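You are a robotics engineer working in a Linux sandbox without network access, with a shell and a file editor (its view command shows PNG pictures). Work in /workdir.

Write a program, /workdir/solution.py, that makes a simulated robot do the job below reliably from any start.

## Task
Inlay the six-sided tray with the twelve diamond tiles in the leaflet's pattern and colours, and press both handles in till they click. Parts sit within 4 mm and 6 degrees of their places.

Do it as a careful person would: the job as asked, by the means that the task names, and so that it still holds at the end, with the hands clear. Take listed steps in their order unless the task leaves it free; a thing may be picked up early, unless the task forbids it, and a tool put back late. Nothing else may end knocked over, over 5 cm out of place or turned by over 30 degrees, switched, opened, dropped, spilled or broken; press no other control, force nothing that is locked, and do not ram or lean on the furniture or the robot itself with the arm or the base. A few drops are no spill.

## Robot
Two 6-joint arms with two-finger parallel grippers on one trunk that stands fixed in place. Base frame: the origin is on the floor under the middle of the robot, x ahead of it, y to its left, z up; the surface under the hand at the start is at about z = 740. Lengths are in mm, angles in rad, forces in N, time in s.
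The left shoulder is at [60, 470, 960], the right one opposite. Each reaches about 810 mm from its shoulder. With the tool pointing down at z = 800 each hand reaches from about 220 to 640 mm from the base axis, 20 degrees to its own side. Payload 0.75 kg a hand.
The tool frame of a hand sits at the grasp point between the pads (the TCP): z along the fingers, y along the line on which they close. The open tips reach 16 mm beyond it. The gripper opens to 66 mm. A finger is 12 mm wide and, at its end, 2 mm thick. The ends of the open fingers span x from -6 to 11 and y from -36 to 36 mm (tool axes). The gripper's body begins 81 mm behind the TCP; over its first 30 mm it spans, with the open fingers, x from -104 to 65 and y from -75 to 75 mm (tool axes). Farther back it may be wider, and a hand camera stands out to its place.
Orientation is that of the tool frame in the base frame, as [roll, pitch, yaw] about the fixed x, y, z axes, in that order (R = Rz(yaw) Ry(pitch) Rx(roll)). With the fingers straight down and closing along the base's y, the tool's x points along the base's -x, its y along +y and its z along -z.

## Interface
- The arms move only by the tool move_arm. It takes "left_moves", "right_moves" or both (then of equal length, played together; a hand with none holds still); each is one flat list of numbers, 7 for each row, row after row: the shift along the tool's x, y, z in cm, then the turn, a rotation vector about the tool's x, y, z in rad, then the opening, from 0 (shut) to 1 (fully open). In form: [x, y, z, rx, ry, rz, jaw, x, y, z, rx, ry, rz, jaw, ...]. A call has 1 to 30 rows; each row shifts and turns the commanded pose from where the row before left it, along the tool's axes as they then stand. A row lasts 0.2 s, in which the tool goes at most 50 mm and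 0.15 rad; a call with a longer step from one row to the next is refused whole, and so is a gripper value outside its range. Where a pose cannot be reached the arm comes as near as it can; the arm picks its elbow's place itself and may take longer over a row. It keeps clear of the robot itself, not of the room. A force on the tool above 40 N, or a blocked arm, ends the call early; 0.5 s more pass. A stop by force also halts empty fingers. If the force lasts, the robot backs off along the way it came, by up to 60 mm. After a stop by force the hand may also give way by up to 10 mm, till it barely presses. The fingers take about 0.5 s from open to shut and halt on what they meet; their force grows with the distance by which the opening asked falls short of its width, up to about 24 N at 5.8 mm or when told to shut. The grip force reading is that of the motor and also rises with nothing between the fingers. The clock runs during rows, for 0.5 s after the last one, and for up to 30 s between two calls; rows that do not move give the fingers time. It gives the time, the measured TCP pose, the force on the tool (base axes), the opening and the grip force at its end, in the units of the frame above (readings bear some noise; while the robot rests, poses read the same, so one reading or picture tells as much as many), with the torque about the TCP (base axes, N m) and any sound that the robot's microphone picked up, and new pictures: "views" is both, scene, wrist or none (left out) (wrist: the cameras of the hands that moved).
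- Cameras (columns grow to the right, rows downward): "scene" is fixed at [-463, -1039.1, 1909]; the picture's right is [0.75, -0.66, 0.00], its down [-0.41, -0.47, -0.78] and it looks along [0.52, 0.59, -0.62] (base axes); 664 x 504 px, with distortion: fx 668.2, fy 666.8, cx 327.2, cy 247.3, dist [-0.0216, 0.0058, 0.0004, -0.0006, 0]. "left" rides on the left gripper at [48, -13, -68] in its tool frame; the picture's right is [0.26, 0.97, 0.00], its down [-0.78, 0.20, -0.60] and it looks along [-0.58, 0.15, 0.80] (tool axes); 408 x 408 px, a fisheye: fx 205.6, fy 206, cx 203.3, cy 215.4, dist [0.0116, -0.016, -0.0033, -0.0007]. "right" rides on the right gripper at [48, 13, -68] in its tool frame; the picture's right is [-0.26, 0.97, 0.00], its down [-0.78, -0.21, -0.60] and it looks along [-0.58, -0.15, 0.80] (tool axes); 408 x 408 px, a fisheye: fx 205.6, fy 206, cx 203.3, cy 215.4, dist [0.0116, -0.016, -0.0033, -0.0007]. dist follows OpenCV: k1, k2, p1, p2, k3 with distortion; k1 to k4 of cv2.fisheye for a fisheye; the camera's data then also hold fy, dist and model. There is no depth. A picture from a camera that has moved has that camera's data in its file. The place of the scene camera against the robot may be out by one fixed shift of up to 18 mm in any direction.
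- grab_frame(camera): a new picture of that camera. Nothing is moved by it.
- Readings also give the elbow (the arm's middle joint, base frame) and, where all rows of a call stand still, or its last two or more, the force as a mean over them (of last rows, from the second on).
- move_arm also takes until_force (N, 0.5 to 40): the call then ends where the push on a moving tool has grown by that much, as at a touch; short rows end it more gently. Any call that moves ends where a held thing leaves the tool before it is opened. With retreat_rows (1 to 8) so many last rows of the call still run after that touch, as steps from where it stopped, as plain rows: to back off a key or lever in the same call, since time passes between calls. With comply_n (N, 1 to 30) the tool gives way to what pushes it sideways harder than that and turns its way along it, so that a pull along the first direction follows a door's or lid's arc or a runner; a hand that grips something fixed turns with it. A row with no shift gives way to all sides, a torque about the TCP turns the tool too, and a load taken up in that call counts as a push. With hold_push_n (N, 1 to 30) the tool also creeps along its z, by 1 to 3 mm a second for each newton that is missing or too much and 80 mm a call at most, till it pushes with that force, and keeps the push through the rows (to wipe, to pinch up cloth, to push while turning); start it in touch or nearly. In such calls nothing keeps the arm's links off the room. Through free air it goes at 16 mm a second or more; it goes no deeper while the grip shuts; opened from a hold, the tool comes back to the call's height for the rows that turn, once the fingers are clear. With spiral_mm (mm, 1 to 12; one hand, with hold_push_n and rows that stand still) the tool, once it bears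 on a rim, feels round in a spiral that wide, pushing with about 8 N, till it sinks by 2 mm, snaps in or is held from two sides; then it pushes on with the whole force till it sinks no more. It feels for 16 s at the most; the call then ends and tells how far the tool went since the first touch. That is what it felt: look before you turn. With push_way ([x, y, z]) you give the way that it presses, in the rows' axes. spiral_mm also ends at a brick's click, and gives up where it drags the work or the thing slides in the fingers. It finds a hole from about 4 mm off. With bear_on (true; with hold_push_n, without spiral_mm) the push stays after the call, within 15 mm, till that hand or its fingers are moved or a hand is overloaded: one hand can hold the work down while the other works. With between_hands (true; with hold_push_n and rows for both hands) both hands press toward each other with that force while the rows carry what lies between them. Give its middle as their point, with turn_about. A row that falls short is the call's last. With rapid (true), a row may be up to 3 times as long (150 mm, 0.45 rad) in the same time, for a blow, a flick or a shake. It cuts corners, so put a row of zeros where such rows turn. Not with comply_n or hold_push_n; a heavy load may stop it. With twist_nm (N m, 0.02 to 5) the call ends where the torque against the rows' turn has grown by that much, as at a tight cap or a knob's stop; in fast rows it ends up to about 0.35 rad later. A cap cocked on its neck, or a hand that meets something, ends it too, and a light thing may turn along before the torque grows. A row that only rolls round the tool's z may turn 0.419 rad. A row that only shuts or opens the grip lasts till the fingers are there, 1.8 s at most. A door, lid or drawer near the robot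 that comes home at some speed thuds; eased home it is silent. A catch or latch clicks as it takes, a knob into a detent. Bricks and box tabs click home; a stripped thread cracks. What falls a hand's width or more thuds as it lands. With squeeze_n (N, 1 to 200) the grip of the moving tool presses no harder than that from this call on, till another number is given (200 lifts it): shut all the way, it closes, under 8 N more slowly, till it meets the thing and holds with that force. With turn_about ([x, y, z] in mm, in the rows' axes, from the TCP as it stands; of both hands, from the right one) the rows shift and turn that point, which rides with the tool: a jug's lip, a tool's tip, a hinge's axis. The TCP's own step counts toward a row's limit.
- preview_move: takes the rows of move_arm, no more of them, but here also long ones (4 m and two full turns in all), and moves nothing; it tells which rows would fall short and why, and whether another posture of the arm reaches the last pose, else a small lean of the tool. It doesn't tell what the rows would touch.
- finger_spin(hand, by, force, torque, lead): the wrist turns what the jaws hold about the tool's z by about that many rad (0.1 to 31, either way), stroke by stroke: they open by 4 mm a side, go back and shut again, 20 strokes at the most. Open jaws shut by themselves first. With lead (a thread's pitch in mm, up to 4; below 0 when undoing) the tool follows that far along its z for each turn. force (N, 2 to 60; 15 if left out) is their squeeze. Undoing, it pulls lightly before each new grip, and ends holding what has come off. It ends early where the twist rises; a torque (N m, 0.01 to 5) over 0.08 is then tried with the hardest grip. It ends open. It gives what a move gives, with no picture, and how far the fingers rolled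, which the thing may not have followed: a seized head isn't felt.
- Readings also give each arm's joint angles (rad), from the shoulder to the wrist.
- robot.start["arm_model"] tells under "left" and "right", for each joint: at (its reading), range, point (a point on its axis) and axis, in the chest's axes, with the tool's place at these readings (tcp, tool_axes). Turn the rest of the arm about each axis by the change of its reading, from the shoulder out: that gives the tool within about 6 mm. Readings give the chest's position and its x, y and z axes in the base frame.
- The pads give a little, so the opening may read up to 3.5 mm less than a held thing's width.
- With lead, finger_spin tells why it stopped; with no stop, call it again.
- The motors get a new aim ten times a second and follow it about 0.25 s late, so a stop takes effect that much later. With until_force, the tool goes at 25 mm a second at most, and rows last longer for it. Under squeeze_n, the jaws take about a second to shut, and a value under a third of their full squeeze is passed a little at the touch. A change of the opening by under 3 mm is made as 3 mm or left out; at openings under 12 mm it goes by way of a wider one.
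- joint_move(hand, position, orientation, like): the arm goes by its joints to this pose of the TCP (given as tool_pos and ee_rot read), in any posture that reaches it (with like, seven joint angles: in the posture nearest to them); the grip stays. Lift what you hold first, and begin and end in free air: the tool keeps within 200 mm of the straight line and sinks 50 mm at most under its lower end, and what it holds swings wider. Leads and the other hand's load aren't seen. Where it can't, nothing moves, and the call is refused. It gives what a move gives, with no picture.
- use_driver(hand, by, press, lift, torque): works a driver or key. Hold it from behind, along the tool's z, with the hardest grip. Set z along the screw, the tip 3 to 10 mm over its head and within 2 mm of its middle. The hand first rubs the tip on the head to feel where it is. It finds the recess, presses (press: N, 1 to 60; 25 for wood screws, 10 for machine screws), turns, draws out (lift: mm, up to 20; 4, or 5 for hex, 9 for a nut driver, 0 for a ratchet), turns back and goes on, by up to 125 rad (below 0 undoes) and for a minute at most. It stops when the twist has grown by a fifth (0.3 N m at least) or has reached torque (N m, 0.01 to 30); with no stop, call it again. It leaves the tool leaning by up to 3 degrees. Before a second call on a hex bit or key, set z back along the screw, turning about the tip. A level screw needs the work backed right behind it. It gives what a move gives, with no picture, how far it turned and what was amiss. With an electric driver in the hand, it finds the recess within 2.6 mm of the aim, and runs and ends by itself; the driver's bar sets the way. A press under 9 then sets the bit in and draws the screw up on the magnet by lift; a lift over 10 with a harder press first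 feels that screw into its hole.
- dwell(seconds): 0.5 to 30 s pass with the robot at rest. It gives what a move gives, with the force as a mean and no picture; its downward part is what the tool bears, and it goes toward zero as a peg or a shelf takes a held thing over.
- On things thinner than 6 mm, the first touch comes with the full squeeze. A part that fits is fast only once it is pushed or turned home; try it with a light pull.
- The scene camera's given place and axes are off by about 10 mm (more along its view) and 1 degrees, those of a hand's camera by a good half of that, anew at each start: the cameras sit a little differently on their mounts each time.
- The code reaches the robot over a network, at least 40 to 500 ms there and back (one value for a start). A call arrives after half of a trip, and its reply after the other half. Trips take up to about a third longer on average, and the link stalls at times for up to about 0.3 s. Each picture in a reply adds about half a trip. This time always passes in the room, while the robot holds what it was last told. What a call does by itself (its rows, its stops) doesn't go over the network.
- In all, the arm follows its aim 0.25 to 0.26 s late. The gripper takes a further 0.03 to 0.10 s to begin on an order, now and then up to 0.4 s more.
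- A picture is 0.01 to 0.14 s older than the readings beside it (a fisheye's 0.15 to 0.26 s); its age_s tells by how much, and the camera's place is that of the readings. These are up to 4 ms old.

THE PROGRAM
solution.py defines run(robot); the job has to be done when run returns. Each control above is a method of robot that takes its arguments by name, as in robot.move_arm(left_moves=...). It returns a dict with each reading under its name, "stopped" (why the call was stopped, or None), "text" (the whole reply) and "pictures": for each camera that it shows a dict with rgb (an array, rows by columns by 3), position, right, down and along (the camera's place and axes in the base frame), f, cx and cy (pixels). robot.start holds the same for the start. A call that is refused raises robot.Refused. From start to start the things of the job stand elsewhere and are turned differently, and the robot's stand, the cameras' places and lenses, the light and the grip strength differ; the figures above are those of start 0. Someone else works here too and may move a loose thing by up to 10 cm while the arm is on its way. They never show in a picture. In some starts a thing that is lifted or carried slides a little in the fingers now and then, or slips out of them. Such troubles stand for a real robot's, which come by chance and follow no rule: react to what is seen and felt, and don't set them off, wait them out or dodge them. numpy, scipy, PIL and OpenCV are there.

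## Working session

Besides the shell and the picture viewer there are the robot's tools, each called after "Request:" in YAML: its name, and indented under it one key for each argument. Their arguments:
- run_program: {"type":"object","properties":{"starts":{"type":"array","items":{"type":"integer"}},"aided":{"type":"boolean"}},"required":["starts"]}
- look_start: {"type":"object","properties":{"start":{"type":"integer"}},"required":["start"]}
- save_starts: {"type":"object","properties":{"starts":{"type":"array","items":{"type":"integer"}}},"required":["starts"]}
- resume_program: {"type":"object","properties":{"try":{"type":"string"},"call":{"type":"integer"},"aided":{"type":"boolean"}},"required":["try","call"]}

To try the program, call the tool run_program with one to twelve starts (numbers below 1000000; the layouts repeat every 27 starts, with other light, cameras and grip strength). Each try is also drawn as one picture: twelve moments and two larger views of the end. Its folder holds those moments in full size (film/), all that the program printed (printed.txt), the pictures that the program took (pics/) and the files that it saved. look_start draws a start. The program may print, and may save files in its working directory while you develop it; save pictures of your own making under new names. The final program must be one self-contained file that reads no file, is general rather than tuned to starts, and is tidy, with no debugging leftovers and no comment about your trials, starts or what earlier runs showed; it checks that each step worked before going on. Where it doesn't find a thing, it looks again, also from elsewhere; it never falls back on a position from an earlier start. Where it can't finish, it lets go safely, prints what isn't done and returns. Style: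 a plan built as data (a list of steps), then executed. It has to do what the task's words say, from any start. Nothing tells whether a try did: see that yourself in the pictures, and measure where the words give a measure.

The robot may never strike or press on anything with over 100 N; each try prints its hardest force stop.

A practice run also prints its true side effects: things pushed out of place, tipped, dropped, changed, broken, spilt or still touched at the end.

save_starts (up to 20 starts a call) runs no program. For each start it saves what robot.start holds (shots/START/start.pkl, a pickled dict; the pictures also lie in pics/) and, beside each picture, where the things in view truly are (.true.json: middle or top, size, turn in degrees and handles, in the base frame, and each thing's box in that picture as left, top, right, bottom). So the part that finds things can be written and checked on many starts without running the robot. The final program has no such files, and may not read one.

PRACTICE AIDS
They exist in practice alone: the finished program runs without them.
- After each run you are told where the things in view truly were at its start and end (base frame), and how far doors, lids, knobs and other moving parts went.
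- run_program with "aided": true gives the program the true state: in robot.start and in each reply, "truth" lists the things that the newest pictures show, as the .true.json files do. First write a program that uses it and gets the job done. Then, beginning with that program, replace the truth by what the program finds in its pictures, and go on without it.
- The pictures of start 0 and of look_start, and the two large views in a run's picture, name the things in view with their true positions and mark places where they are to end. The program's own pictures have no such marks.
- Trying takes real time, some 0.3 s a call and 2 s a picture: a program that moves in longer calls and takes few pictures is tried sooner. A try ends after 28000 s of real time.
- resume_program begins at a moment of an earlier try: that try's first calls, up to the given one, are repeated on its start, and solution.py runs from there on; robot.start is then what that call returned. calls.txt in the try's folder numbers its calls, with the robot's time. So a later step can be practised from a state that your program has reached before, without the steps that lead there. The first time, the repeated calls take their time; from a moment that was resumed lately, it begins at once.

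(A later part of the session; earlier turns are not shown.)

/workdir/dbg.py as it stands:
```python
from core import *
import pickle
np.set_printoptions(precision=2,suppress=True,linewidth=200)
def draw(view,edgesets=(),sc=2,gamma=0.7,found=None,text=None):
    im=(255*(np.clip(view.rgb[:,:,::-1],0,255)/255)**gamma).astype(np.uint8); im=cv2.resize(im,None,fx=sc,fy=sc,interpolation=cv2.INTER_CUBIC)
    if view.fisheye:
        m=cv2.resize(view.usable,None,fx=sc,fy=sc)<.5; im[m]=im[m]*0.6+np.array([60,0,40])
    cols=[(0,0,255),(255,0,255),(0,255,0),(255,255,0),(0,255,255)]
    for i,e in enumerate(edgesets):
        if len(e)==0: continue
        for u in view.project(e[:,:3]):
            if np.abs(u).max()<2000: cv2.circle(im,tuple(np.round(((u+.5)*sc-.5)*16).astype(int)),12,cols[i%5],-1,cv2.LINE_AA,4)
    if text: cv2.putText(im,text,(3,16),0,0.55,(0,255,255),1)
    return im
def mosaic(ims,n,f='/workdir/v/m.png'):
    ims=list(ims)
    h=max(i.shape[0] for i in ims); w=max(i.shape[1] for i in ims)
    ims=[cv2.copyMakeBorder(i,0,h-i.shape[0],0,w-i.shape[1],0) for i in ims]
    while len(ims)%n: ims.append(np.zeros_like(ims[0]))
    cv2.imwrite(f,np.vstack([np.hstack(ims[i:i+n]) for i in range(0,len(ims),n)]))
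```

```bash
cd /workdir && cat src/e_arm.py; cat dev.py
```

```text
# ---------------------------------------------------------------- driving the arms

JOINT_SIGN = {"left": np.array([-1, 1, 1, -1, 1, -1]), "right": np.ones(6)}
CAMERA_MOUNT = {"left": pose((43.5, -12.65, -68.0), rot((-0.5448, -0.4189, 1.2639))),
                "right": pose((43.5, 12.6, -67.5), rot((-0.4491, -0.5835, 1.7592)))}
# A joint rests off its command by its sag under load, and trails it by its friction.
JOINT_SAG = np.array([0, 22, 9, 0, 1.5, 0]) / 1000
JOINT_TRAIL = np.array([4.5, 12, 6, 2, 2.5, 4]) / 1000
JOINT_GIVE = np.array([14, 3.5, 5, 12.5, 11, 30]) / 1e6             # rad for each N mm
JOINT_SLACK = np.array([0.6, 0.8, 1.2, 1.5, 1.5, 3.0]) / 1000       # misses too small to chase
LAG_DOUBT = np.r_[np.array([2, 10, 8, 2, 3, 2]) / 1000, 0.4 * JOINT_TRAIL]      # of the sag and of the trail
SCATTER = np.r_[[0.5] * 3, [0.005] * 3]                             # each move ends so far off its command

# The errors of an arm's readings: of its joints, of the hand on the wrist, of the shoulder's
# place, and a remainder at the hand that holds only near the present posture.
JOINTS, HAND, BASE, LOCAL = (slice(k, k + 6) for k in range(0, 24, 6))
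ERROR_SIZE = np.r_[np.array([1.5, 0.8, 0.8, 3, 2, 2]) * DEG, [1.5] * 3, [0.6 * DEG] * 3,
                   [4] * 3, [1.2 * DEG] * 3, [0.9] * 3, [0.3 * DEG] * 3]
TRAY_GUESS = np.array([520.0, 25.0, BOARD_TOP])
FINGERTIP_OFFSET = np.array([3.8, 0, -0.5, 0, 0, 0])


class Trouble(Exception):
    """A step did not work out."""


class Arm:
    """One arm, steered by its joints so that their friction can be allowed for."""

    def __init__(self, rig, hand, first):
        self.rig, self.hand, self.side = rig, hand, SIDE[hand]
        self.part = slice(first, first + len(ERROR_SIZE))
        self.mount, self.tint = CAMERA_MOUNT[hand], None
        self.lag, self.lag_doubt, self.way = np.r_[JOINT_SAG, JOINT_TRAIL], np.diag(LAG_DOUBT ** 2), np.zeros(6)
        self.load, self.grip = None, None           # what the hand holds, and how
        self.jaw, self.q = JAW_OPEN, self.read_joints()
        self.shunned = []                           # poses at which the present step has met trouble
        self.lose_track()

    def reading(self, name):
        return self.rig.now[f"{self.hand}_{name}"]

    def read_joints(self):
        """The joint readings, sharpened by the reading of the tool's pose."""
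        q = np.array(self.reading("joint angles"))[[0, 1, 3, 4, 5, 6]] * JOINT_SIGN[self.hand]
        read = pose(self.reading("tool_pos"), Rotation.from_euler("xyz", self.reading("ee_rot")).as_matrix())
        scale = 1 / np.r_[[0.25] * 3, [0.0007] * 3]
        J = jacobian(self.hand, q) * scale[:, None]
        return q + np.linalg.solve(J.T @ J + np.eye(6) / 0.0005 ** 2, J.T @ (offset(read, forward(self.hand, q)) * scale))

    def note_readings(self):
        q = self.read_joints()
        self.rig.fade(slice(self.part.start + LOCAL.start, self.part.stop), ERROR_SIZE[LOCAL],
                      math.exp(-np.linalg.norm(q - self.q) / 0.6))
        self.q = q

    def errors(self):
        """The joints' errors, and those of the base and the hand as transforms."""
        x, at = self.rig.state[self.part], pose(shoulder(self.hand))
        return x[JOINTS], nudged(at, x[BASE]) @ inv(at), nudged(np.eye(4), x[HAND] + x[LOCAL] + FINGERTIP_OFFSET)

    def tool(self, q=None):
        """Where the hand truly is at these joint readings."""
        joints, base, hand = self.errors()
        return base @ forward(self.hand, (self.q if q is None else q) + joints) @ hand

    def solver(self):
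        """A function that gives the joint readings at which the hand truly has a pose."""
        joints, base, hand = self.errors()
        base, hand = inv(base), inv(hand)
        return lambda T: inverse(self.hand, base @ T @ hand, 0.19) - joints

    def error_effect(self, point):
        """The nudge about a point that each of the arm's errors gives to what the hand carries."""
        def about(centre, axes):
            return np.block([[axes, np.cross(axes.T, point - centre).T], [np.zeros((3, 3)), axes]])
        T = self.tool()
        at_hand = about(T[:3, 3], T[:3, :3])
        return np.hstack([jacobian(self.hand, self.q, point), at_hand, about(shoulder(self.hand), np.eye(3)), at_hand])

    def lose_track(self):
        """After a stop the commanded pose can only be guessed."""
        self.command, self.effort, self.synced = forward(self.hand, self.q), np.zeros(6), False

    def sync(self, T):
        """Goes to a pose in free air by a call that makes the commanded pose known."""
        q = self.solver()(T) - self.lag[:6]
        if joint_room(q) < -0.01:
            raise Trouble(f"a pose is beyond the {self.hand} arm's reach")
        self.command, self.effort = forward(self.hand, q), np.zeros(6)
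        self.rig.call("joint_move", hand=self.hand, position=self.command[:3, 3].tolist(),
                      orientation=Rotation.from_matrix(self.command[:3, :3]).as_euler("xyz").tolist(),
                      like=np.insert(q * JOINT_SIGN[self.hand], 2, 0).tolist())
        self.synced = not self.rig.now["stopped"]

    def path_between(self, origin, goal, pace):
        """Postures, one a row, that ease the hand to the goal with its height changing evenly."""
        start, end = forward(self.hand, origin), forward(self.hand, goal)
        length = max(np.linalg.norm(end[:3, 3] - start[:3, 3]), 330 * np.abs(goal - origin).max())
        count, path = math.ceil(1.5 * length / pace) + 1, []
        for t in np.arange(1, count + 1) / count:
            t = t * t * (3 - 2 * t)
            q = origin + t * (goal - origin)
            T = forward(self.hand, q)
            T[2, 3] = start[2, 3] + t * (end[2, 3] - start[2, 3])
            level = inverse(self.hand, T)
            path.append(level if np.abs(level - q).max() < 0.35 else q)
        return path

    def rows_to(self, end):
        """The rows that take the commanded pose to this one, in the steps that the robot accepts."""
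        shift, turn = apart(end, self.command)
        rows, count = [], math.ceil(max(shift / 48, turn * DEG / 0.145, 1))
        for left in range(count, 0, -1):
            step = inv(self.command) @ end
            shift, turn = (step[:3, 3] / left).round(1), (rotvec(step[:3, :3]) / left).round(4)
            rows.append([*(shift / 10), *turn, self.jaw / JAW_OPEN])
            self.command = self.command @ pose(shift, rot(turn))
        return rows

    def rows_along(self, path, effort):
        """The rows that lead the joints through these postures, each pushed by its lag and a growing effort."""
        rows, last, self.way = [], self.q.copy(), np.zeros(6)
        for q, self.effort in zip(path, np.linspace(self.effort, effort, len(path) + 1)[1:]):
            turning = np.abs(q - last) > JOINT_SLACK
            self.way[turning] = np.sign(q - last)[turning]
            last[turning] = q[turning]
            rows += self.rows_to(forward(self.hand, q - self.lag[:6] + self.way * self.lag[6:] + self.effort))
        return rows

    def still_row(self):
        return [0, 0, 0, 0, 0, 0, self.jaw / JAW_OPEN]

    def learn_lag(self, moved):
        """Takes up how far off their commands the joints just driven came to rest."""
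        self.lag_doubt += np.diag(LAG_DOUBT ** 2 * min(0.01 + moved, 1.0) * np.repeat([1, 0.3], 6))
        miss, driven = self.q - inverse(self.hand, self.command), self.way != 0
        scatter = np.linalg.solve(jacobian(self.hand, self.q), np.diag(SCATTER))
        noise = scatter @ scatter.T
        noise = (noise + np.diag(0.3 * noise.diagonal() + 1e-6))[driven][:, driven]
        H = np.c_[np.eye(6), -np.diag(self.way)][driven]
        if np.isfinite(miss).all():
            gain = self.lag_doubt @ H.T @ np.linalg.inv(H @ self.lag_doubt @ H.T + noise)
            self.lag += gain @ (miss[driven] - H @ self.lag)
            self.lag_doubt -= gain @ H @ self.lag_doubt
            self.lag[6:] = np.clip(self.lag[6:], 0.3 * JOINT_TRAIL, 1.8 * JOINT_TRAIL)

    def rows_for(self, T, pace, via=(), push=(0, 0, 0)):
        """The rows that take the hand to a true pose, where its fingertips are to bring the force push to bear."""
        postures = [self.q, *self.solver()(np.array([*via, T]))]
        if joint_room(np.array(postures[1:])).min() < -0.01:
            raise Trouble(f"a pose is beyond the {self.hand} arm's reach")
        path = [q for origin, goal in zip(postures, postures[1:]) for q in self.path_between(origin, goal, pace)]
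        tips = apply(forward(self.hand, path[-1]), TIP * UP)
        return self.rows_along(path, JOINT_GIVE * (np.asarray(push) @ jacobian(self.hand, path[-1], tips)[:3]))

    def go(self, T, pace=30.0, free=True, via=(), push=(0, 0, 0)):
        """Moves the hand to a true pose and tells by what nudge it misses it. Lags are learnt from free moves."""
        origin = self.q
        self.rig.play({self: self.rows_for(T, pace, via, push)})
        if free:
            self.learn_lag(np.linalg.norm(self.q - origin))
        return offset(T, self.tool())

    def shun(self):
        self.shunned.append(self.tool())

    def troubles_near(self, poses):
        """How many of the shunned poses each of these is like."""
        return sum((np.linalg.norm(poses[..., :2, 3] - T[:2, 3], axis=-1) < 45)
                   & ((poses[..., :3, :3] * T[:3, :3]).sum((-1, -2)) > 1 + 2 * math.cos(12 * DEG)) for T in self.shunned)

    def open(self, width=JAW_OPEN):
        """Has the empty fingers open to this width with the next move."""
        if self.load:
            raise Trouble(f"the {self.hand} hand is not free")
        self.jaw = width

    def set_jaw(self, width):
        self.jaw = float(np.clip(width, 0, JAW_OPEN))
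        self.rig.play({self: [self.still_row()]})
        return self.reading("width")

    def look(self):
        """A new picture from the hand's camera, without the parts that the hand takes up."""
        reply = self.rig.play({self: []}, views="wrist")
        view = View(reply["pictures"].get(self.hand) or self.rig.robot.grab_frame(camera=self.hand)["pictures"][self.hand])
        view.arm, view.q, view.width = self, self.q.copy(), self.reading("width")
        self.frame(view)
        return view

    def frame(self, view):
        """Gives a view its pose by what is now known of the arm."""
        view.T = self.tool(view.q) @ self.mount
        self.frame_mask(view)

    def frame_mask(self, view):
        view.usable = view.lit.copy()
        view.usable[345:] = 0
        for part in both_fingers(FINGER_END, view.width) + both_fingers(FINGER_ROOT, view.width):
            view.cover(part, self.mount)


class Rig:
    """The robot, with a running estimate of its errors and of the tray's place (x, y, yaw)."""

    def __init__(self, robot):
        self.robot, self.now, self.clicks = robot, robot.start, 0
        sizes = np.r_[np.zeros(3), ERROR_SIZE, ERROR_SIZE]
        self.state, self.doubt = np.zeros(len(sizes)), np.diag(sizes ** 2)
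        self.state[:2] = TRAY_GUESS[:2]
        self.arms = [Arm(self, hand, 3 + k * len(ERROR_SIZE)) for k, hand in enumerate(HANDS)]

    def fade(self, part, sizes, keep):
        self.state[part] *= keep
        self.doubt[part, :] *= keep
        self.doubt[:, part] *= keep
        self.doubt[part, part] += np.diag((1 - keep ** 2) * sizes ** 2)

    def call(self, name, **arguments):
        try:
            self.now = getattr(self.robot, name)(**arguments)
        except self.robot.Refused as refusal:
            raise Trouble(f"a move was refused: {refusal}")
        self.clicks += any(line.startswith("heard") and ("snap" in line or "click" in line)
                           for line in self.now["text"].lower().splitlines())
        for arm in self.arms:
            arm.note_readings()
        return self.now

    def play(self, rows, **options):
        """Plays the rows of one arm or both, and a still one; a stop leaves the commanded poses unknown."""
        count = max(map(len, rows.values())) + 1
        rows = {arm: own + [arm.still_row()] * (count - len(own)) for arm, own in rows.items()}
        for first in range(0, count, 30):
            moves = {f"{arm.hand}_moves": np.ravel(own[first:first + 30]).tolist() for arm, own in rows.items()}
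            if self.call("move_arm", **moves, **options)["stopped"]:
                for arm in self.arms:
                    arm.lose_track()
                raise Trouble(f"a move was stopped: {self.now['stopped']}")
        return self.now

    @property
    def tray(self):
        x, y, yaw = self.state[:3]
        return flat_pose(x, y, BOARD_TOP, yaw)

    def unsettle_tray(self, shift, turn):
        self.doubt[:3, :3] += np.diag(np.array([shift, shift, turn * DEG]) ** 2)

    def sighting(self, view):
        """How the tray's pose as a view gives it follows from the state, and how doubtful it is."""
        J = np.zeros((6, len(self.state)))
        J[[0, 1, 5], [0, 1, 2]] = 1
        J[:, view.arm.part] = -view.arm.error_effect(self.tray[:3, 3])
        return J, J @ self.doubt @ J.T + np.linalg.inv(spread(0.15, 0.05))

    def learn_from(self, view, fit):
        """Takes up a fit of the tray that was made with the doubt that sighting gave."""
        J, doubt = self.sighting(view)
        gain = self.doubt @ J.T @ np.linalg.inv(doubt)
        self.state += gain @ offset(fit.T, self.tray)
        self.doubt -= gain @ (doubt - np.linalg.inv(fit.info)) @ gain.T
        view.arm.frame(view)

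    def learn_level(self, view, fit, level):
        """Takes up a fit of a thing if its height and tilt suit this pose of one that lies flat."""
        J = np.zeros((3, len(self.state)))
        J[:, view.arm.part] = -view.arm.error_effect(fit.T[:3, 3])[2:5]
        miss = offset(fit.T, level)[2:5]
        doubt = J @ self.doubt @ J.T + (np.linalg.inv(fit.info) + np.linalg.inv(spread(0.5, 0.3)))[2:5, 2:5]
        if miss @ np.linalg.solve(doubt, miss) > 16:
            return False
        gain, seen = self.doubt @ J.T @ np.linalg.inv(doubt), inv(view.T) @ fit.T
        self.state += gain @ miss
        self.doubt -= gain @ doubt @ gain.T
        view.arm.frame(view)
        fit.T = view.T @ seen
        return True

"""dev harness: traces calls, saves views"""
import sys,os,pickle,time,traceback,functools,types
import core
from core import *
import dbg
LOG=None; ST=dict(n=0,views=[],job=None,truth={})
def log(*a):
    global LOG
    if LOG is None: LOG=open('log.txt','w')
    j=ST['job']; print(f"{j.rig.now['clock']:.0f}" if j else '',*a,file=LOG,flush=True)
core.log=log
def fp(T): return f"({T[0,3]:.1f},{T[1,3]:.1f},{T[2,3]:.1f} y{yaw_of(T)/DEG:.1f} t{math.acos(min(1,abs(T[2,2])))/DEG:.1f})"
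def fmt(x):
    if isinstance(x,Thing): return f"{x.stuff}{fp(x.T)}"
    if isinstance(x,Arm): return x.hand[0].upper()
    if isinstance(x,Carry):
        H=x.thing.T@x.grip.T; return f"<{x.cost:.2f} {fmt(x.thing)} {fmt(x.arm)} w{x.grip.width:.0f}/{x.grip.opening} c{x.grip.cost:.2f} tool-tilt{math.acos(-H[2,2])/DEG:.0f} ->{fp(x.goal)}>"
    if isinstance(x,Fit): return f"fit{fp(x.T)} {x.met}/{x.sought}"
    if isinstance(x,View): return f"view{getattr(x,'n','')}"
    if isinstance(x,np.ndarray): return fp(x) if x.shape==(4,4) else str(np.round(x,1).tolist()) if x.size<13 else 'arr'
    if isinstance(x,(list,tuple)): return '['+' '.join(fmt(y) for y in x[:6])+']'
    if isinstance(x,(float,np.floating)): return f'{x:.2f}'
    if isinstance(x,(Bench,Rig,Ways,Relief,dict)): return ''
    return str(x)
DEPTH=[0]
def trace(owner,name,enter=False,args=True):
    f=getattr(owner,name)
    @functools.wraps(f)
    def g(*a,**k):
        s=' '.join(fmt(x) for x in a) if args else ''
        if enter: log(' '*DEPTH[0]+'>',name,s)
        DEPTH[0]+=1; t=time.process_time()
        try: r=f(*a,**k)
        except Exception as e:
            DEPTH[0]-=1; log(' '*DEPTH[0]+'!',name,repr(e)); raise
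        DEPTH[0]-=1; t=time.process_time()-t
        if not enter or r is not None: log(' '*DEPTH[0]+'<',name,'' if enter else s,'=',fmt(r),f'[{t:.1f}s]' if t>1 else '')
        return r
    setattr(owner,name,g)
def install(verbose=True):
    look=Arm.look
    def look2(self):
        v=look(self); v.n=ST['n']; ST['n']+=1; v.truth=self.rig.now.get('truth'); v.drawn=[]; ST['views'].append(v)
        if len(ST['views'])>8: ST['views'][-9]=pack(ST['views'][-9])
        return v
    Arm.look=look2
    fe=core.fit_edges
    def fe2(views,edges,T,info,reaches,solids=(),judge=None,start=None):
        f=fe(views,edges,T,info,reaches,solids,judge,start); v=views[0]
        if hasattr(v,'drawn'):
            rows=edges(apply(inv(f.T),v.T[:3,3])) if callable(edges) else edges
            rows=shown_edges(v,moved_edges(rows,f.T),solids(f.T) if callable(solids) else solids)
            v.drawn.append((v.project(rows[:,:3]) if len(rows) else np.zeros((0,2)),f.met,f.sought,'tray' if edges is TRAY_EDGES else 'thing'))
        return f
    core.fit_edges=fe2
    ft=core.fit_tray
    def ft2(rig,view,solids,starts=None):
        view.tray_args=(rig.tray,rig.sighting(view)[1],np.array([s for s in solids if len(s)==6],np.float32),view.T.copy()); return ft(rig,view,solids,starts)
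    core.fit_tray=ft2
    init=Bench.__init__
    def init2(self,robot): init(self,robot); ST['job']=self
    Bench.__init__=init2
    call=Rig.call
    def call2(self,name,**k):
        r=call(self,name,**k)
        if r.get('stopped'): log('STOP',r['stopped'])
        for l in r.get('text','').split('\n'):
            if any(w in l.lower() for w in('snap','click','thud','sound','heard','crack')): log('SOUND',l[:200])
        return r
    Rig.call=call2
    cg=Bench.check_grip
    def cg2(self,view):
        g=view.arm.grip; ld=view.arm.load; view.grip_args=(ld.stuff,g,np.array([x for x in self.hiding(ld,view.arm.tool()[:3,3]) if len(x)==6],np.float32),view.T.copy()); cg(self,view); d=offset(inv(view.arm.grip),inv(g)); log(' '*DEPTH[0]+' grip',fmt(view),'shift(tool)',d[:3].round(1),'turn',(d[3:]/DEG).round(1),view.drawn[0][1:3],len(view.drawn),max(x[1:3] for x in view.drawn),'w',view.width)
    Bench.check_grip=cg2
    lf=Rig.learn_from
    def lf2(self,view,fit):
        d=offset(fit.T,self.tray); log(' '*DEPTH[0]+' tray',fmt(view),fit.met,fit.sought,d[:3].round(1),(d[3:]/DEG).round(2)); lf(self,view,fit)
    Rig.learn_from=lf2
    rf=Bench.refind
    def rf2(self,thing,view):
        T=thing.T; r=rf(self,thing,view); d=offset(thing.T,T); log(' '*DEPTH[0]+' refind',fmt(view),fmt(thing),r,view.drawn[-1][1:3],d[:3].round(1),(d[3:]/DEG).round(1)); return r
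    Bench.refind=rf2
    go=Arm.go
    def go2(self,T,pace=30.0,free=True,via=(),push=(0,0,0)):
        q0,c0,lag0,t0=self.q.copy(),inverse(self.hand,self.command),self.lag.copy(),self.rig.now['clock']; qg=self.solver()(T)
        m=go(self,T,pace,free,via,push)
        ST.setdefault('lagrec',[]).append(dict(hand=self.hand,free=free,pace=pace,via=len(via),push=np.array(push),q0=q0,c0=c0,qg=qg,q1=self.q.copy(),c1=inverse(self.hand,self.command),way=self.way.copy(),lag=lag0,effort=self.effort.copy(),t0=t0,t1=self.rig.now['clock'],miss=m,load=bool(self.load),F=np.r_[self.reading('wrist_force'),self.reading('moment')]))
        if pace<=10 or not free: log(' '*DEPTH[0]+' go',fmt(self),fp(T),'miss',m[:3].round(1),(m[3:]/DEG).round(1),'F',self.reading('wrist_force'),*(['push',np.round(push,0)] if np.any(push) else []))
        return m
    Arm.go=go2
    for n in('get_ready','survey','study','find_tray','pick','put_down','lay_tile','fetch','start_peg','pegs_of','sweep_peg','press_home','shove','set_tile','draw_board','return_board','review_inlay','fit_handle','clear_away','rake'): trace(Job if n in Job.__dict__ else Bench,n,True,n!='fetch')
    for o,n in((Arm,'set_jaw'),): trace(o,n)
    for o,n in((core,'fit_mount'),(core,'read_leaflet'),(core,'spot_tray'),(Ways,'relay'),(Bench,'locate')): trace(o,n,args=False)
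def pack(v):
    if isinstance(v,dict): return v
    f=f'views/{v.n}.npz'; os.makedirs('views',exist_ok=True); np.savez(f,rgb=v.rgb.astype(np.uint8),usable=np.packbits(v.usable>0))
    return dict(n=v.n,file=os.path.abspath(f),T=v.T,focal=v.focal,centre=v.centre,dist=v.dist,hand=v.arm.hand,tint=v.arm.tint,mount=v.arm.mount,width=v.width,q=v.q,drawn=v.drawn,truth=v.truth,tray=getattr(v,'tray_args',None),grip=getattr(v,'grip_args',None))
def finish():
    out=[pack(v) for v in ST['views']]
    pickle.dump(out,open('views.pkl','wb'))
    j=ST['job']; pickle.dump(ST.get('lagrec',[]),open('lagrec.pkl','wb'))
    for t in j.things:
        if isinstance(t,Tile) and t.home is not None:
            d=offset(twin_near(t.kept,slot_pose(t.home)),slot_pose(t.home)); r=rot_z(-t.home*DEG)@d[:3]; log('FINAL',t.home,t.stuff,'out,side,z',r.round(1),(d[3:]/DEG).round(1))
def truth(j,name='handle'):
    r=j.rig.robot.grab_frame(camera='scene'); T=r.get('truth') or []
    if isinstance(T,dict): T=T.get('things',[])
    log('TRUTH',[(x['name'][:9],x['centre'],x['yaw'],x['tilt']) for x in T if name in x['name'] or 'tray' in x['name']])
def wrapped(body):
    def run(robot):
        install()
        try: body(Counter(robot))
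        except Exception: log(traceback.format_exc()); print(traceback.format_exc()[-600:])
        finally: finish()
    return run
class Counter:
    """counts robot calls so that a run can be resumed from a checkpoint"""
    def __init__(s,r,n=0): s.__dict__.update(r=r,n=n)
    def __getattr__(s,k):
        a=getattr(s.r,k)
        if k in('Refused','start') or not callable(a): return a
        def f(*x,**y):
            s.__dict__['n']+=1; return a(*x,**y)
        return f
def checkpoint(j,name):
    r=j.rig.robot; now=j.rig.now; j.rig.robot=None; j.rig.now=None
    pickle.dump((j,r.n),open(f'cp_{name}.pkl','wb')); j.rig.robot=r; j.rig.now=now; log('CHECKPOINT',name,'call',r.n)
def restore(robot,path):
    j,n=pickle.load(open('/workdir/runs/'+path,'rb')); robot.__dict__['n']=n; j.rig.robot=robot; j.rig.now=robot.start; ST['job']=j; return j

def full(robot,only=None,job=None):
    j=job or Job(robot); und=[]
    for st in PLAN:
        if only and st.skill not in only: continue
        if st.skill in('draw_board','fit_handle') or st.arguments==(30,): checkpoint(j,st.skill+''.join(map(str,st.arguments)))
        if not carry_out(j,st):
            und.append(st.name)
            if st.vital or len(und)>1: break
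    print('UNDONE' if und else 'DONE',und); log('UNDONE' if und else 'DONE',und)
```

```bash
cd /workdir && cat src/g_bench.py; cat t27.py; cat t24.py
```

```text
# ---------------------------------------------------------------- the work place

LEAST_ROOM = 0.08                   # joint room that a planned pose has to leave


def backed(T, distance):
    """The hand drawn back as nearly upward as the plane of its fingers allows."""
    return shifted(T, distance * unit(UP - T[2, 1] * T[:3, 1]))


class Bench:
    """What is known of the board and the things on it, and the means to look at them."""

    def __init__(self, robot):
        self.rig = Rig(robot)
        self.arms, self.things = self.rig.arms, []
        self.leaflet = self.scheme = None

    @property
    def board(self):
        return self.rig.tray @ pose((-TRAY_ON_BOARD, 0, 0))

    def lying(self, *without):
        """The things that no hand holds."""
        return [thing for thing in self.things if thing not in without and not thing.held]

    def relief(self, *without):
        faces = [face for thing in self.lying(*without) for face in thing.faces()]
        faces += fixture_faces(self.board, self.rig.tray)
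        return Relief(faces + ([] if self.leaflet is None else leaflet_faces(self.leaflet)))

    def solids_near(self, place, reach, *without):
        return [solid for thing in self.lying(*without) if np.linalg.norm(thing.place - place) < reach
                for solid in thing.solids()]

    def hiding(self, thing, place):
        """The solids that may hide a part of a thing at this place."""
        by_tray = np.linalg.norm(place - self.rig.tray[:3, 3]) < 220
        return self.solids_near(place, 130, thing) + [placed(solid, self.rig.tray) for solid in TRAY_SOLIDS if by_tray]

    def at_home(self, home):
        return next((thing for thing in self.things if thing.home == home), None)

    def slot_near(self, tile, shift, turn):
        """The free slot of its colour that a tile is this near to; an inner one counts once it is walled in."""
        for slot in SLOTS:
            if (self.scheme[lie_of(slot)] == tile.stuff and self.at_home(slot) in (None, tile)
                    and np.less(apart(twin_near(tile.kept, slot_pose(slot)), slot_pose(slot)), (shift, turn)).all()
                    and (is_outer(slot) or all(self.at_home(other) for other in neighbours_of(slot)[:2]))):
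                return slot
        return None

    def tiles_in_tray(self):
        """The tiles in the tray, the outermost first."""
        tiles = [thing for thing in self.lying() if isinstance(thing, Tile) and thing.in_tray]
        return sorted(tiles, key=lambda tile: -np.linalg.norm(tile.kept[:2, 3]))

    def note_homes(self):
        """A tile that lies flat on the tray's floor, about in a slot, belongs there."""
        for tile in self.tiles_in_tray():
            flat = abs(tile.kept[2, 3] - TILE_LEVEL) < 3.5 and tile.kept[2, 2] > math.cos(6 * DEG)
            tile.home = self.slot_near(tile, 15, 20) if flat else None

    def burdens(self, thing):
        """The things that lie on this one."""
        points = apply(thing.T, thing.POINTS)
        return [other for other in self.lying(thing) if np.linalg.norm(other.place - thing.place) < 110
                and other.place[2] > thing.place[2] + 2
                and (Relief(other.faces()).height(points) > thing.place[2] + 6).sum() > 3]

    def arm_near(self, place):
        return min(self.arms, key=lambda arm: np.linalg.norm(place - shoulder(arm.hand)))

    # ---- getting about

    def park_pose(self, arm):
        return pose((340, 470 * arm.side, 980), tool_axes(0, 0))

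    def park(self, arm):
        if apart(arm.tool(), self.park_pose(arm))[0] > 60:
            self.travel(arm, self.park_pose(arm))

    def travel(self, arm, goal):
        """Takes a hand to a pose in free air by the lowest way that is clear; the other hand gives room."""
        other, = [a for a in self.arms if a is not arm]
        if not arm.synced:
            arm.sync(raised(arm.tool(), 40))
        if np.linalg.norm(goal[:2, 3] - other.tool()[:2, 3]) < 420 and apart(goal, self.park_pose(arm))[0] > 1:
            self.park(other)
        relief, parts, start = self.relief(), hand_parts(max(arm.jaw, arm.reading("width"))), arm.tool()
        if arm.load:
            parts.append((apply(inv(arm.grip), arm.load.POINTS), 10, np.max(arm.load.RADII)))
        parts, solve = [(points, 10, below) for points, _, below in parts], arm.solver()
        for level in (0, 830, 860, 900, 950, 1000):
            first, last = (raised(T, max(0, level - T[2, 3])) for T in (start, goal))
            if min(joint_room(solve(first)), joint_room(solve(last))) < -0.01:
                continue
            way = np.array([arm.tool(q) for q in arm.path_between(solve(first), solve(last), 15)])
            if relief.clearance(way, parts).min() > 8:
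                break
        else:
            first, last = self.park_pose(arm), raised(goal, 30)
            arm.go(raised(start, 30), 20)
        for T in [T for T, end in ((first, start), (last, goal)) if apart(T, end)[0] > 1] + [goal]:
            arm.go(T, 40)

    def viewpoint(self, arm, point, distance, aside=0.0, heading=None, leans=(0, 10, 20, 30, 38)):
        """A pose from which the hand's camera sees a point from about this far, clear of the fingers."""
        solve, relief = arm.solver(), self.relief()
        radial = math.atan2(*(point - shoulder(arm.hand))[1::-1])
        axes = [tool_axes(radial if heading is None else heading, lean * DEG) for lean in leans]
        poses = [pose(point - R @ (arm.mount[:3, 3] + farther * distance * unit([-0.2, aside, 1])), R)
                 for farther in (1, 1.25, 1.6, 2) for R in axes]
        for T in sorted(poses, key=arm.troubles_near):
            if joint_room(solve(T)) > LEAST_ROOM and relief.clearance(T[None], hand_parts(JAW_OPEN))[0] > 20:
                return T
        raise Trouble("there is no place to look from")

    # ---- looking

    def look(self, arm):
        """A picture, from which the grip on a held thing and the arm's errors are brought up to date."""
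        view = arm.look()
        if arm.load:
            self.check_grip(view)
            self.mask(view)
        view.has_tray = self.calibrate(view)
        self.mask(view)
        return view

    def look_at(self, arm, point, distance, **manner):
        arm.open()
        self.travel(arm, self.viewpoint(arm, point, distance, **manner))
        return self.look(arm)

    def mask(self, view):
        arm = view.arm
        if arm.load:
            arm.load.T = arm.tool() @ inv(arm.grip)
            for part in arm.load.parts():
                view.cover(part)

    def calibrate(self, view, starts=None):
        """Learns from the tray, if the view shows enough of it, where the hand is against it."""
        tray = self.rig.tray
        solids = self.solids_near(tray[:3, 3], 200) + [placed(TILE_HALO, tile.T) for tile in self.tiles_in_tray()]
        if np.linalg.norm(view.T[:3, 3] - tray[:3, 3]) > 450:
            return False
        if len(shown_edges(view, moved_edges(TRAY_EDGES, tray), solids)) < 50:
            return False
        view.fit = fit = fit_tray(self.rig, view, solids, starts)
        if fit.share < 0.62 or fit.met < 40:
            return False
        self.rig.learn_from(view, fit)
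        return True

    def check_grip(self, view):
        """Measures how the held thing lies in the fingers."""
        arm = view.arm
        thing, tool = arm.load, arm.tool()
        if arm.reading("width") < min(grip.width for grip in thing.GRIPS) - 5:
            raise Trouble(f"the {thing} has slipped out of the fingers")
        expected, info = tool @ inv(arm.grip), spread((4, 1, 3), (6, 6, 3), tool)
        solids = self.hiding(thing, expected[:3, 3])
        fit = thing.fit([view], expected, info, (8, 5, 3, 2, 2), solids)
        for wide in (0.6, 1.5):
            if thing.trusts(fit) and fit.share > thing.SURE_SHARE:
                break
            sizes = wide * np.array(thing.SLIP)
            guess, _ = search(lambda poses: thing.match([view], tool @ poses), [inv(arm.grip)], sizes, 400, 12)
            starts = tool @ scattered(np.array([guess] * 16), sizes * np.repeat([0.3, 0.7], 3), np.random.default_rng(0))
            fits = [thing.fit([view], T, spread((3, 1.5, 3), 6, tool), solids=solids) for T in [tool @ guess, *starts]]
            fit = max(fit, *fits, key=lambda f: f.merit + 100 * thing.match([view], f.T[None])[0])
        if not (thing.trusts(fit) or fit.share > 0.6 and np.less(apart(fit.T, expected), (2.5, 4)).all()):
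            raise Trouble(f"the {thing} cannot be made out in the fingers")
        arm.grip = inv(fit.T) @ tool

    def find_tray(self, arm):
        """Looks at the tray from close by, wherever it may have got to."""
        arm.open()
        for distance, heading in ((230, -60), (260, -35), (300, -15)):
            self.travel(arm, self.viewpoint(arm, apply(self.rig.tray, [0, 40 * arm.side, 15]), distance,
                                            heading=heading * arm.side * DEG))
            view = arm.look()
            T, _ = spot_tray(view, self.rig.tray[:3, 3], (120, 120))
            if self.calibrate(view, [T, self.rig.tray]) and view.fit.share > 0.75:
                return view
        raise Trouble("the tray was not found")

    def find_tray_again(self):
        self.rig.unsettle_tray(10, 2)
        self.find_tray(self.arms[0])

    def get_ready(self):
        """Measures the cameras and the arms, finds the tray and reads the leaflet."""
        rig, spots = self.rig, []
        for arm in sorted(self.arms, key=lambda arm: -abs(arm.tool()[1, 3])):
            arm.sync(self.park_pose(arm))
        outlook = {arm: pose((430, 150 * arm.side, 1000), tool_axes(-30 * arm.side * DEG, 10 * DEG)) for arm in self.arms}
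        for arm in self.arms:
            views = [arm.look()]
            for T in (shifted(outlook[arm], (-20, 130 * arm.side, 0)), outlook[arm]):
                self.travel(arm, T)
                views.append(arm.look())
            if fit_mount(arm, views).share < 0.6:
                raise Trouble(f"the {arm.hand} hand's fingers cannot be made out")
            arm.tint = board_tint(views)
            spots.append(spot_tray(views[-1], TRAY_GUESS, (220, 270)))
        T, _ = max(spots, key=lambda spot: spot[1])
        rig.state[:3] = [T[0, 3], T[1, 3], wrap(yaw_of(T), math.pi)]
        rig.unsettle_tray(20, 3)
        views = []
        for arm in self.arms[::-1]:
            self.find_tray(arm)
            self.travel(arm, outlook[arm])
            views.append(self.look(arm))
        self.leaflet, self.scheme, rating = read_leaflet(views, self.board)
        if rating < 0.15:
            raise Trouble("the leaflet could not be read")

    # ---- finding the loose things

    def locate(self, thing, views, place):
        """The best fit, in the first view, of a thing that lies somewhere near a place."""
        best, solids = None, self.hiding(thing, place)
        for T in thing.guesses(views, place, self.relief(thing)):
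            fit = thing.fit(views[:1], T, spread(3, 4), solids=solids)
            best = fit if best is None or fit.merit > best.merit else best
            if thing.trusts(best) and best.share > 0.93:
                break
        return best

    def accept(self, thing, view, fit):
        """Gives a thing its fitted pose; one that lies flat on the board also tells how the hand stands."""
        T = fit.T = twin_near(fit.T, thing.T)
        for lying in twins(thing.LYING):
            level = flat_pose(T[0, 3], T[1, 3], BOARD_TOP, yaw_of(T @ inv(lying))) @ lying
            if (apart(level, T)[1] < 5 and (self.relief(thing).height(apply(level, thing.POINTS), 2) == BOARD_TOP).all()
                    and self.rig.learn_level(view, fit, level)):
                break
        thing.T = fit.T
        self.note_homes()

    def refind(self, thing, view):
        """Fits a thing near its known pose; tells whether it was there."""
        fit = thing.fit([view], thing.T, spread(4, 4), (9, 6, 4, 2.5, 2), self.hiding(thing, thing.place))
        there = thing.trusts(fit) and thing.shows(view, fit.T)
        if there:
            self.accept(thing, view, fit)
        return there

    def places_of(self, thing, views, centre, half):
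        """Where the views show a thing's stuff that belongs to no other known thing."""
        others = [other for other in self.lying(thing)
                  if other.stuff == thing.stuff or isinstance(thing, Tile) and other.home is None]
        for view in views:
            view.arm.frame_mask(view)
            view.cover(hull_points(np.vstack(leaflet_faces(self.leaflet)), 7))
            for part in [part for other in others for part in other.parts()]:
                view.cover(part, grow=2)
        places = seeds(views, thing.stuff, np.r_[centre[:2], BOARD_TOP + 10], half, *thing.SEEDS)
        for view in views:
            view.arm.frame_mask(view)
        return places

    def is_new(self, thing, T):
        """Whether a thing found at this pose is not just another, known one."""
        return all(type(other) is not type(thing) or apart(T, other.T)[0] > 8 for other in self.lying(thing))

    def study(self, thing, place, earlier=()):
        """Looks closely from two sides at a place; tells whether the thing was found about there."""
        arm = self.arm_near(place)
        views = [self.look_at(arm, place, 175, aside=aside) for aside in (0.45, -0.45)][::-1]
        for seed in self.places_of(thing, views, place, (130, 130))[:3]:
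            near = best_views(views, seed, 2)
            fit = self.locate(thing, near + best_views(earlier, seed, 2), seed)
            if fit and thing.trusts(fit) and self.is_new(thing, fit.T):
                thing.T = fit.T
                if near[0] is views[0]:
                    self.accept(thing, near[0], fit)
                return True
        return False

    def find_again(self, thing):
        if not self.study(thing, thing.place):
            raise Trouble(f"a {thing} has gone from its place")

    def survey(self):
        """Finds every loose thing afresh, and looks from further places while one is missing."""
        self.things = [thing for thing in self.things if thing.home is not None]
        wanted = [Tile(self.rig, colour, self.board) for colour in COLOURS for _ in range(4)]
        wanted += [Handle(self.rig, "brass", self.board) for _ in range(2)]
        for thing in self.things:
            wanted.remove(next(other for other in wanted if other.stuff == thing.stuff))
        views = []
        for outlooks in ([(-40, 290, 310), (150, 310, 290), (0, 60, 290)],
                         [(-110, 200, 210), (-110, 400, 210), (40, 420, 210), (190, 400, 210), (120, 220, 210), (0, 50, 200)]):
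            for arm in self.arms:
                views += [self.look_at(arm, apply(self.board, [x, y * arm.side, 5]), distance, heading=0.0)
                          for x, y, distance in outlooks]
            for closely in (False, True):
                tried = []
                for thing in list(wanted):
                    if (closely or isinstance(thing, Tile)) and self.seek(thing, views, closely, tried):
                        self.things.append(thing)
                        self.note_homes()
                        wanted.remove(thing)
            if not wanted:
                return
        raise Trouble("not found: " + ", ".join(map(str, wanted)))

    def seek(self, thing, views, closely, tried):
        """Finds one more thing of a kind: a flat tile in the survey's views, others by a closer look."""
        for place in self.places_of(thing, views, self.board[:3, 3], (270, 530)):
            if any(stuff == thing.stuff and np.linalg.norm(place - p) < 30 for stuff, p in tried):
                continue
            if closely and self.study(thing, place, views):
                return True
            near = best_views(views, place, 2)
            if not closely and near:
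                T = next(thing.guesses(near, place, self.relief()))
                fit = thing.fit(near[:1], T, spread((4, 4, 2), (1, 1, 6)), solids=self.solids_near(place, 130))
                inside = np.abs(apply(inv(self.board), fit.T[:3, 3]))[:2] < np.array(BOARD_HALF) - 10
                if fit.met >= 50 and fit.share > 0.88 and inside.all() and self.is_new(thing, fit.T):
                    thing.T = flat_pose(*fit.T[:2, 3], T[2, 3], yaw_of(fit.T))
                    return True
            tried.append((thing.stuff, place))
        return False
import pickle,time
from core import *
j,n=pickle.load(open('runs/029_start3/cp_fit_handleright.pkl','rb')); print(n)
h=[t for t in j.things if isinstance(t,Handle) and t.home is None][0]; T0=h.T
for dx in (0,-20,10,20,30):
    h.T=shifted(T0,(dx,0,0)); t=time.time(); p=best_rake(j,h); w=Ways(j,h,raised(j.rig.tray@lug_pose(-1),4)); c=w.direct() or w.relay(); print(dx,'take',c and c.cost,round(time.time()-t,1),end=' ')
    if p: arm,T,s=p; print(arm.hand,apply(T,TIP*UP).round(0),math.acos(-T[2,2])/DEG,T[:3,0].round(1),s.round(0))
    else: print(None)
for side in(1,-1):
    arm=j.arms[side<0]; place=apply(j.rig.tray @ lug_pose(side), -12 * UP)
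    for a in (0,.3*side,-.3*side):
        T=j.viewpoint(arm,place,135,heading=-side*20*DEG,aside=a); print(side,a,((T@arm.mount)[:3,3]-place).round(0))
from fake import *
import time
for s in range(27):
    x=[t for t in truth(s) if t['name']=='six-sided tray'][0]['centre']; pull=x[0]-BEST_PLACE if x[0]>NEAR_ENOUGH else 0
    j=make(s,pull); out=[]
    j.things=[t for t in j.things if isinstance(t,Handle)]; H=list(j.things)
    for slot in SLOTS:
        t=Tile(j.rig,'blue',j.rig.tray@slot_pose(slot,-2)); t.home=slot; j.things.append(t)
        if is_outer(slot) and s in(0,2,7,15,9):
            for turn in(30,-30):
                b=best_shove(j,t,rot_z((slot+turn)*DEG)[:,0]); 
                if b is None or b[2]@rot_z((slot+turn)*DEG)[:,0]<.9: out.append(f'NOSHOVE{slot}{turn:+}')
                elif abs(slot)<=60: out.append(f"{slot}{turn:+}:{b[0].hand[0]}{math.acos(-b[1][2,2])/DEG:.0f}/{abs(b[1][:3,1]@b[2]):.1f}")
    for side in(1,-1):
        ways=[Ways(j,h,raised(j.rig.tray@lug_pose(side),4)) for h in H]; h=max(ways,key=lambda w:w.thing.place[1]*side)
        c=h.direct(); r=None if c else h.relay()
        out.append(f"D{c.cost:.1f}" if c else f"R{r.cost:.1f}" if r else 'NONE')
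    print(s,x[:2],' '.join(out))
j.things=[t for t in j.things if isinstance(t,Tile)]+[Handle(j.rig,'brass',j.rig.tray@lug_pose(s)) for s in(1,-1)]
T=j.rig.tray@pushing_pose(tool_axes(0,30*DEG),np.array([-LUG_HALF-3,HOLE_Y,LUG_TOP]),np.array([1.,0,0]),9)
print([j.relief().clearance(pose((dx,0,0))@T[None],[p]).round(1) for dx in(0,4) for p in hand_parts(0)])
```

```bash
cd /workdir && python t28.py; cat src/c_shapes.py | sed -n 215,317p
```

```text
[ 718.42407132 -210.81669664  748.27121826]
0 20 [((-50, 10, 3.141592653589793, 20, 2.5), np.float64(0.12), 40), ((-55, 20, 3.141592653589793, 20, 2.5), np.float64(0.1), 38), ((-55, -20, 0, 20, 2.5), np.float64(0.1), 38)]
0 43 [((-50, -10, 0, 43, 2.5), np.float64(0.16), 40), ((-50, 10, 3.141592653589793, 43, 2.5), np.float64(0.15), 40), ((-50, -10, 0, 43, 3.5), np.float64(0.15), 40)]
-1.5 20 [((-50, -10, 0, 20, 2.5), np.float64(0.12), 40), ((-50, 10, 3.141592653589793, 20, 2.5), np.float64(0.12), 40), ((-50, 10, 3.141592653589793, 20, 3.5), np.float64(0.11), 40)]
-1.5 43 [((-50, -10, 0, 43, 2.5), np.float64(0.16), 40), ((-50, 10, 3.141592653589793, 43, 2.5), np.float64(0.15), 40), ((-50, -10, 0, 43, 3.5), np.float64(0.15), 40)]
-3 20 [((-50, -10, 0, 20, 2.5), np.float64(0.12), 40), ((-50, -10, 0, 20, 3.5), np.float64(0.12), 40), ((-50, 10, 3.141592653589793, 20, 2.5), np.float64(0.12), 40)]
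-3 43 [((-50, -10, 0, 43, 2.5), np.float64(0.16), 40), ((-50, 10, 3.141592653589793, 43, 2.5), np.float64(0.15), 40), ((-50, -10, 0, 43, 3.5), np.float64(0.15), 40)]
0.025 (12.0, 24, 0.7611838078626811, False) [ 0.46  0.32 -0.83] [ 713. -236.  759.]
0.023 (12.0, 24, 0.7611838078626811, False) [ 0.46  0.32 -0.83] [ 713. -236.  759.]
0.022 (13.8, 26, 2.0, False) [ 0.76 -0.02 -0.65] [ 735. -247.  757.]
0.018 (12.0, 24, 1.01, False) [ 0.43  0.48 -0.77] [ 713. -239.  759.]
0.001 (13.8, 26, 2.0, False) [ 0.76 -0.02 -0.65] [ 738. -247.  756.]
    return [(np.vstack(both_fingers(TIP_POINTS, width)), 2, -0.6),
            (np.vstack(both_fingers(SHANK_POINTS, width)), 3, 2.0), (BODY_POINTS, 8, 3.0)]


# A slot of the pattern is named by its bearing from the tray's middle: the outer ones lie
# in the tray's corners, the inner ones make a star between them.
OUTER_RADIUS, INNER_RADIUS, TILE_LEVEL = 84.5, 48.8, FLOOR + TILE_THICK
SLOTS = (60, -60, 180, 0, 120, -120, 30, -30, 90, -90, 150, -150)          # in the leaflet's order
COLOURS, LIES = ("blue", "green", "cream"), (30, 90, 150)


def is_outer(slot):
    return slot % 60 == 0


def lie_of(slot):
    """The direction of the slot's long diagonal; the tiles that lie one way share a colour."""
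    return (slot + 90 * is_outer(slot)) % 180


def slot_pose(slot, outward=0.0):
    radius = (OUTER_RADIUS if is_outer(slot) else INNER_RADIUS) + outward
    return flat_pose(radius * math.cos(slot * DEG), radius * math.sin(slot * DEG), TILE_LEVEL, lie_of(slot) * DEG)


def neighbours_of(slot):
    """The slots that share a side with this one; those of an inner slot begin with the two outer ones."""
    return [other for turn in (30, 60)[:1 if is_outer(slot) else 2] for other in SLOTS if abs((other - slot + 180) % 360 - 180) == turn]


def lug_pose(side):
    """The place of a handle that is pressed home."""
    return pose((0, side * HOLE_Y, LUG_TOP + COLLAR_DEPTH))


# The leaflet's frame lies on the table under its middle, x away from the reader.
LEAFLET_HALF, LEAFLET_FOOT, LEAFLET_RIDGE, LEAFLET_TOP = 210.0, 96.5, 38.3, 265.0
DRAWINGS = [(69.7, -126.2, 0.37, 0.38), (77.7, 25.1, 0.39, 0.47)]      # middle and scales, up the sheet and across


def leaflet_faces(T):
    return [apply(T, [(foot, -LEAFLET_HALF, 0), (foot, LEAFLET_HALF, 0), (LEAFLET_RIDGE, LEAFLET_HALF, LEAFLET_TOP),
                      (LEAFLET_RIDGE, -LEAFLET_HALF, LEAFLET_TOP)]) for foot in (-LEAFLET_FOOT, LEAFLET_FOOT)]


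def drawn(points):
    """Where the leaflet's two drawings of the finished tray show these points of it."""
    slope = unit([LEAFLET_FOOT + LEAFLET_RIDGE, 0, LEAFLET_TOP])
    return np.vstack([np.outer(up + up_scale * points[:, 0], slope) + np.outer(across + scale * points[:, 1], [0, 1, 0])
                      for up, across, up_scale, scale in DRAWINGS]) - [LEAFLET_FOOT, 0, 0]


def fixture_faces(board, tray):
    """The upper faces of the board with its cleats and handle blocks, and of the tray."""
    on_board = [at_height(rectangle(-BOARD_HALF[0], BOARD_HALF[0], -BOARD_HALF[1], BOARD_HALF[1]), 0)]
    on_tray, outer, inner = [at_height(hexagon(RIM_OUT), FLOOR)], hexagon(RIM_OUT), hexagon(RIM_IN)
    for k in range(6):
        foot = LUG_OUT if k % 3 == 1 else RIM_OUT
        on_tray += [at_height(np.array([inner[k - 1], outer[k - 1], outer[k], inner[k]]), RIM_TOP),
                    at_height(rectangle(foot, foot + 13, -36, 36), 12) @ rot_z((30 + 60 * k) * DEG).T]
    for s in (1, -1):
        on_tray.append(at_height(rectangle(-LUG_HALF, LUG_HALF, s * RIM_OUT, s * LUG_OUT), LUG_TOP))
        on_board.append(at_height(rectangle(121, 149, s * 280, s * 380), 12))
    return [apply(board, face) for face in on_board] + [apply(tray, face) for face in on_tray]


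class Relief:
    """The height of whatever stands on the table, millimetre by millimetre."""
    CORNER, SIZE = np.array([100, -850]), np.array([1100, 1700])

    def __init__(self, faces):
        self.layers = {0: np.full(self.SIZE, TABLE_TOP, np.float32)}
        for face in faces:
            outline = face[:, :2] - self.CORNER
            low, high = (np.clip(ends, 0, self.SIZE - 1).astype(int) for ends in (outline.min(0), outline.max(0) + 2))
            if (high > low).all():
                mask = np.zeros(high - low, np.uint8)
                cv2.fillConvexPoly(mask, np.round((outline - low)[:, ::-1]).astype(np.int32), 1)
                a, b, c = np.linalg.lstsq(np.c_[outline - low, np.ones(len(face))], face[:, 2], rcond=None)[0]
                rows, cols = np.indices(mask.shape)
                patch = self.layers[0][low[0]:high[0], low[1]:high[1]]
                np.maximum(patch, mask * np.minimum(a * rows + b * cols + c, face[:, 2].max()), out=patch)

    def height(self, points, room=0):
        """The greatest height within this distance of each point."""
        if room not in self.layers:
            self.layers[room] = cv2.dilate(self.layers[0], np.ones((2 * room + 1, 2 * room + 1), np.uint8))
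        cells = np.clip(np.round(points[..., :2] - self.CORNER).astype(int), 0, self.SIZE - 1)
        return self.layers[room][cells[..., 0], cells[..., 1]]

    def clearance(self, poses, parts):
        """For each pose, how far the parts that it carries could sink before one lacks its room."""
        gaps = []
        for points, beside, below in parts:
            points = carried(poses, points)
            gaps.append((points[..., 2] - self.height(points, beside)).min(1) - below)
        return np.min(gaps, 0)

    def rested(self, poses, points, radii=0.0):
        """The poses let down, or lifted, till the points that they carry just touch."""
        points, poses = carried(poses, points), poses.copy()
        poses[:, 2, 3] -= (points[..., 2] - radii - self.height(points)).min(1)
        return poses
```

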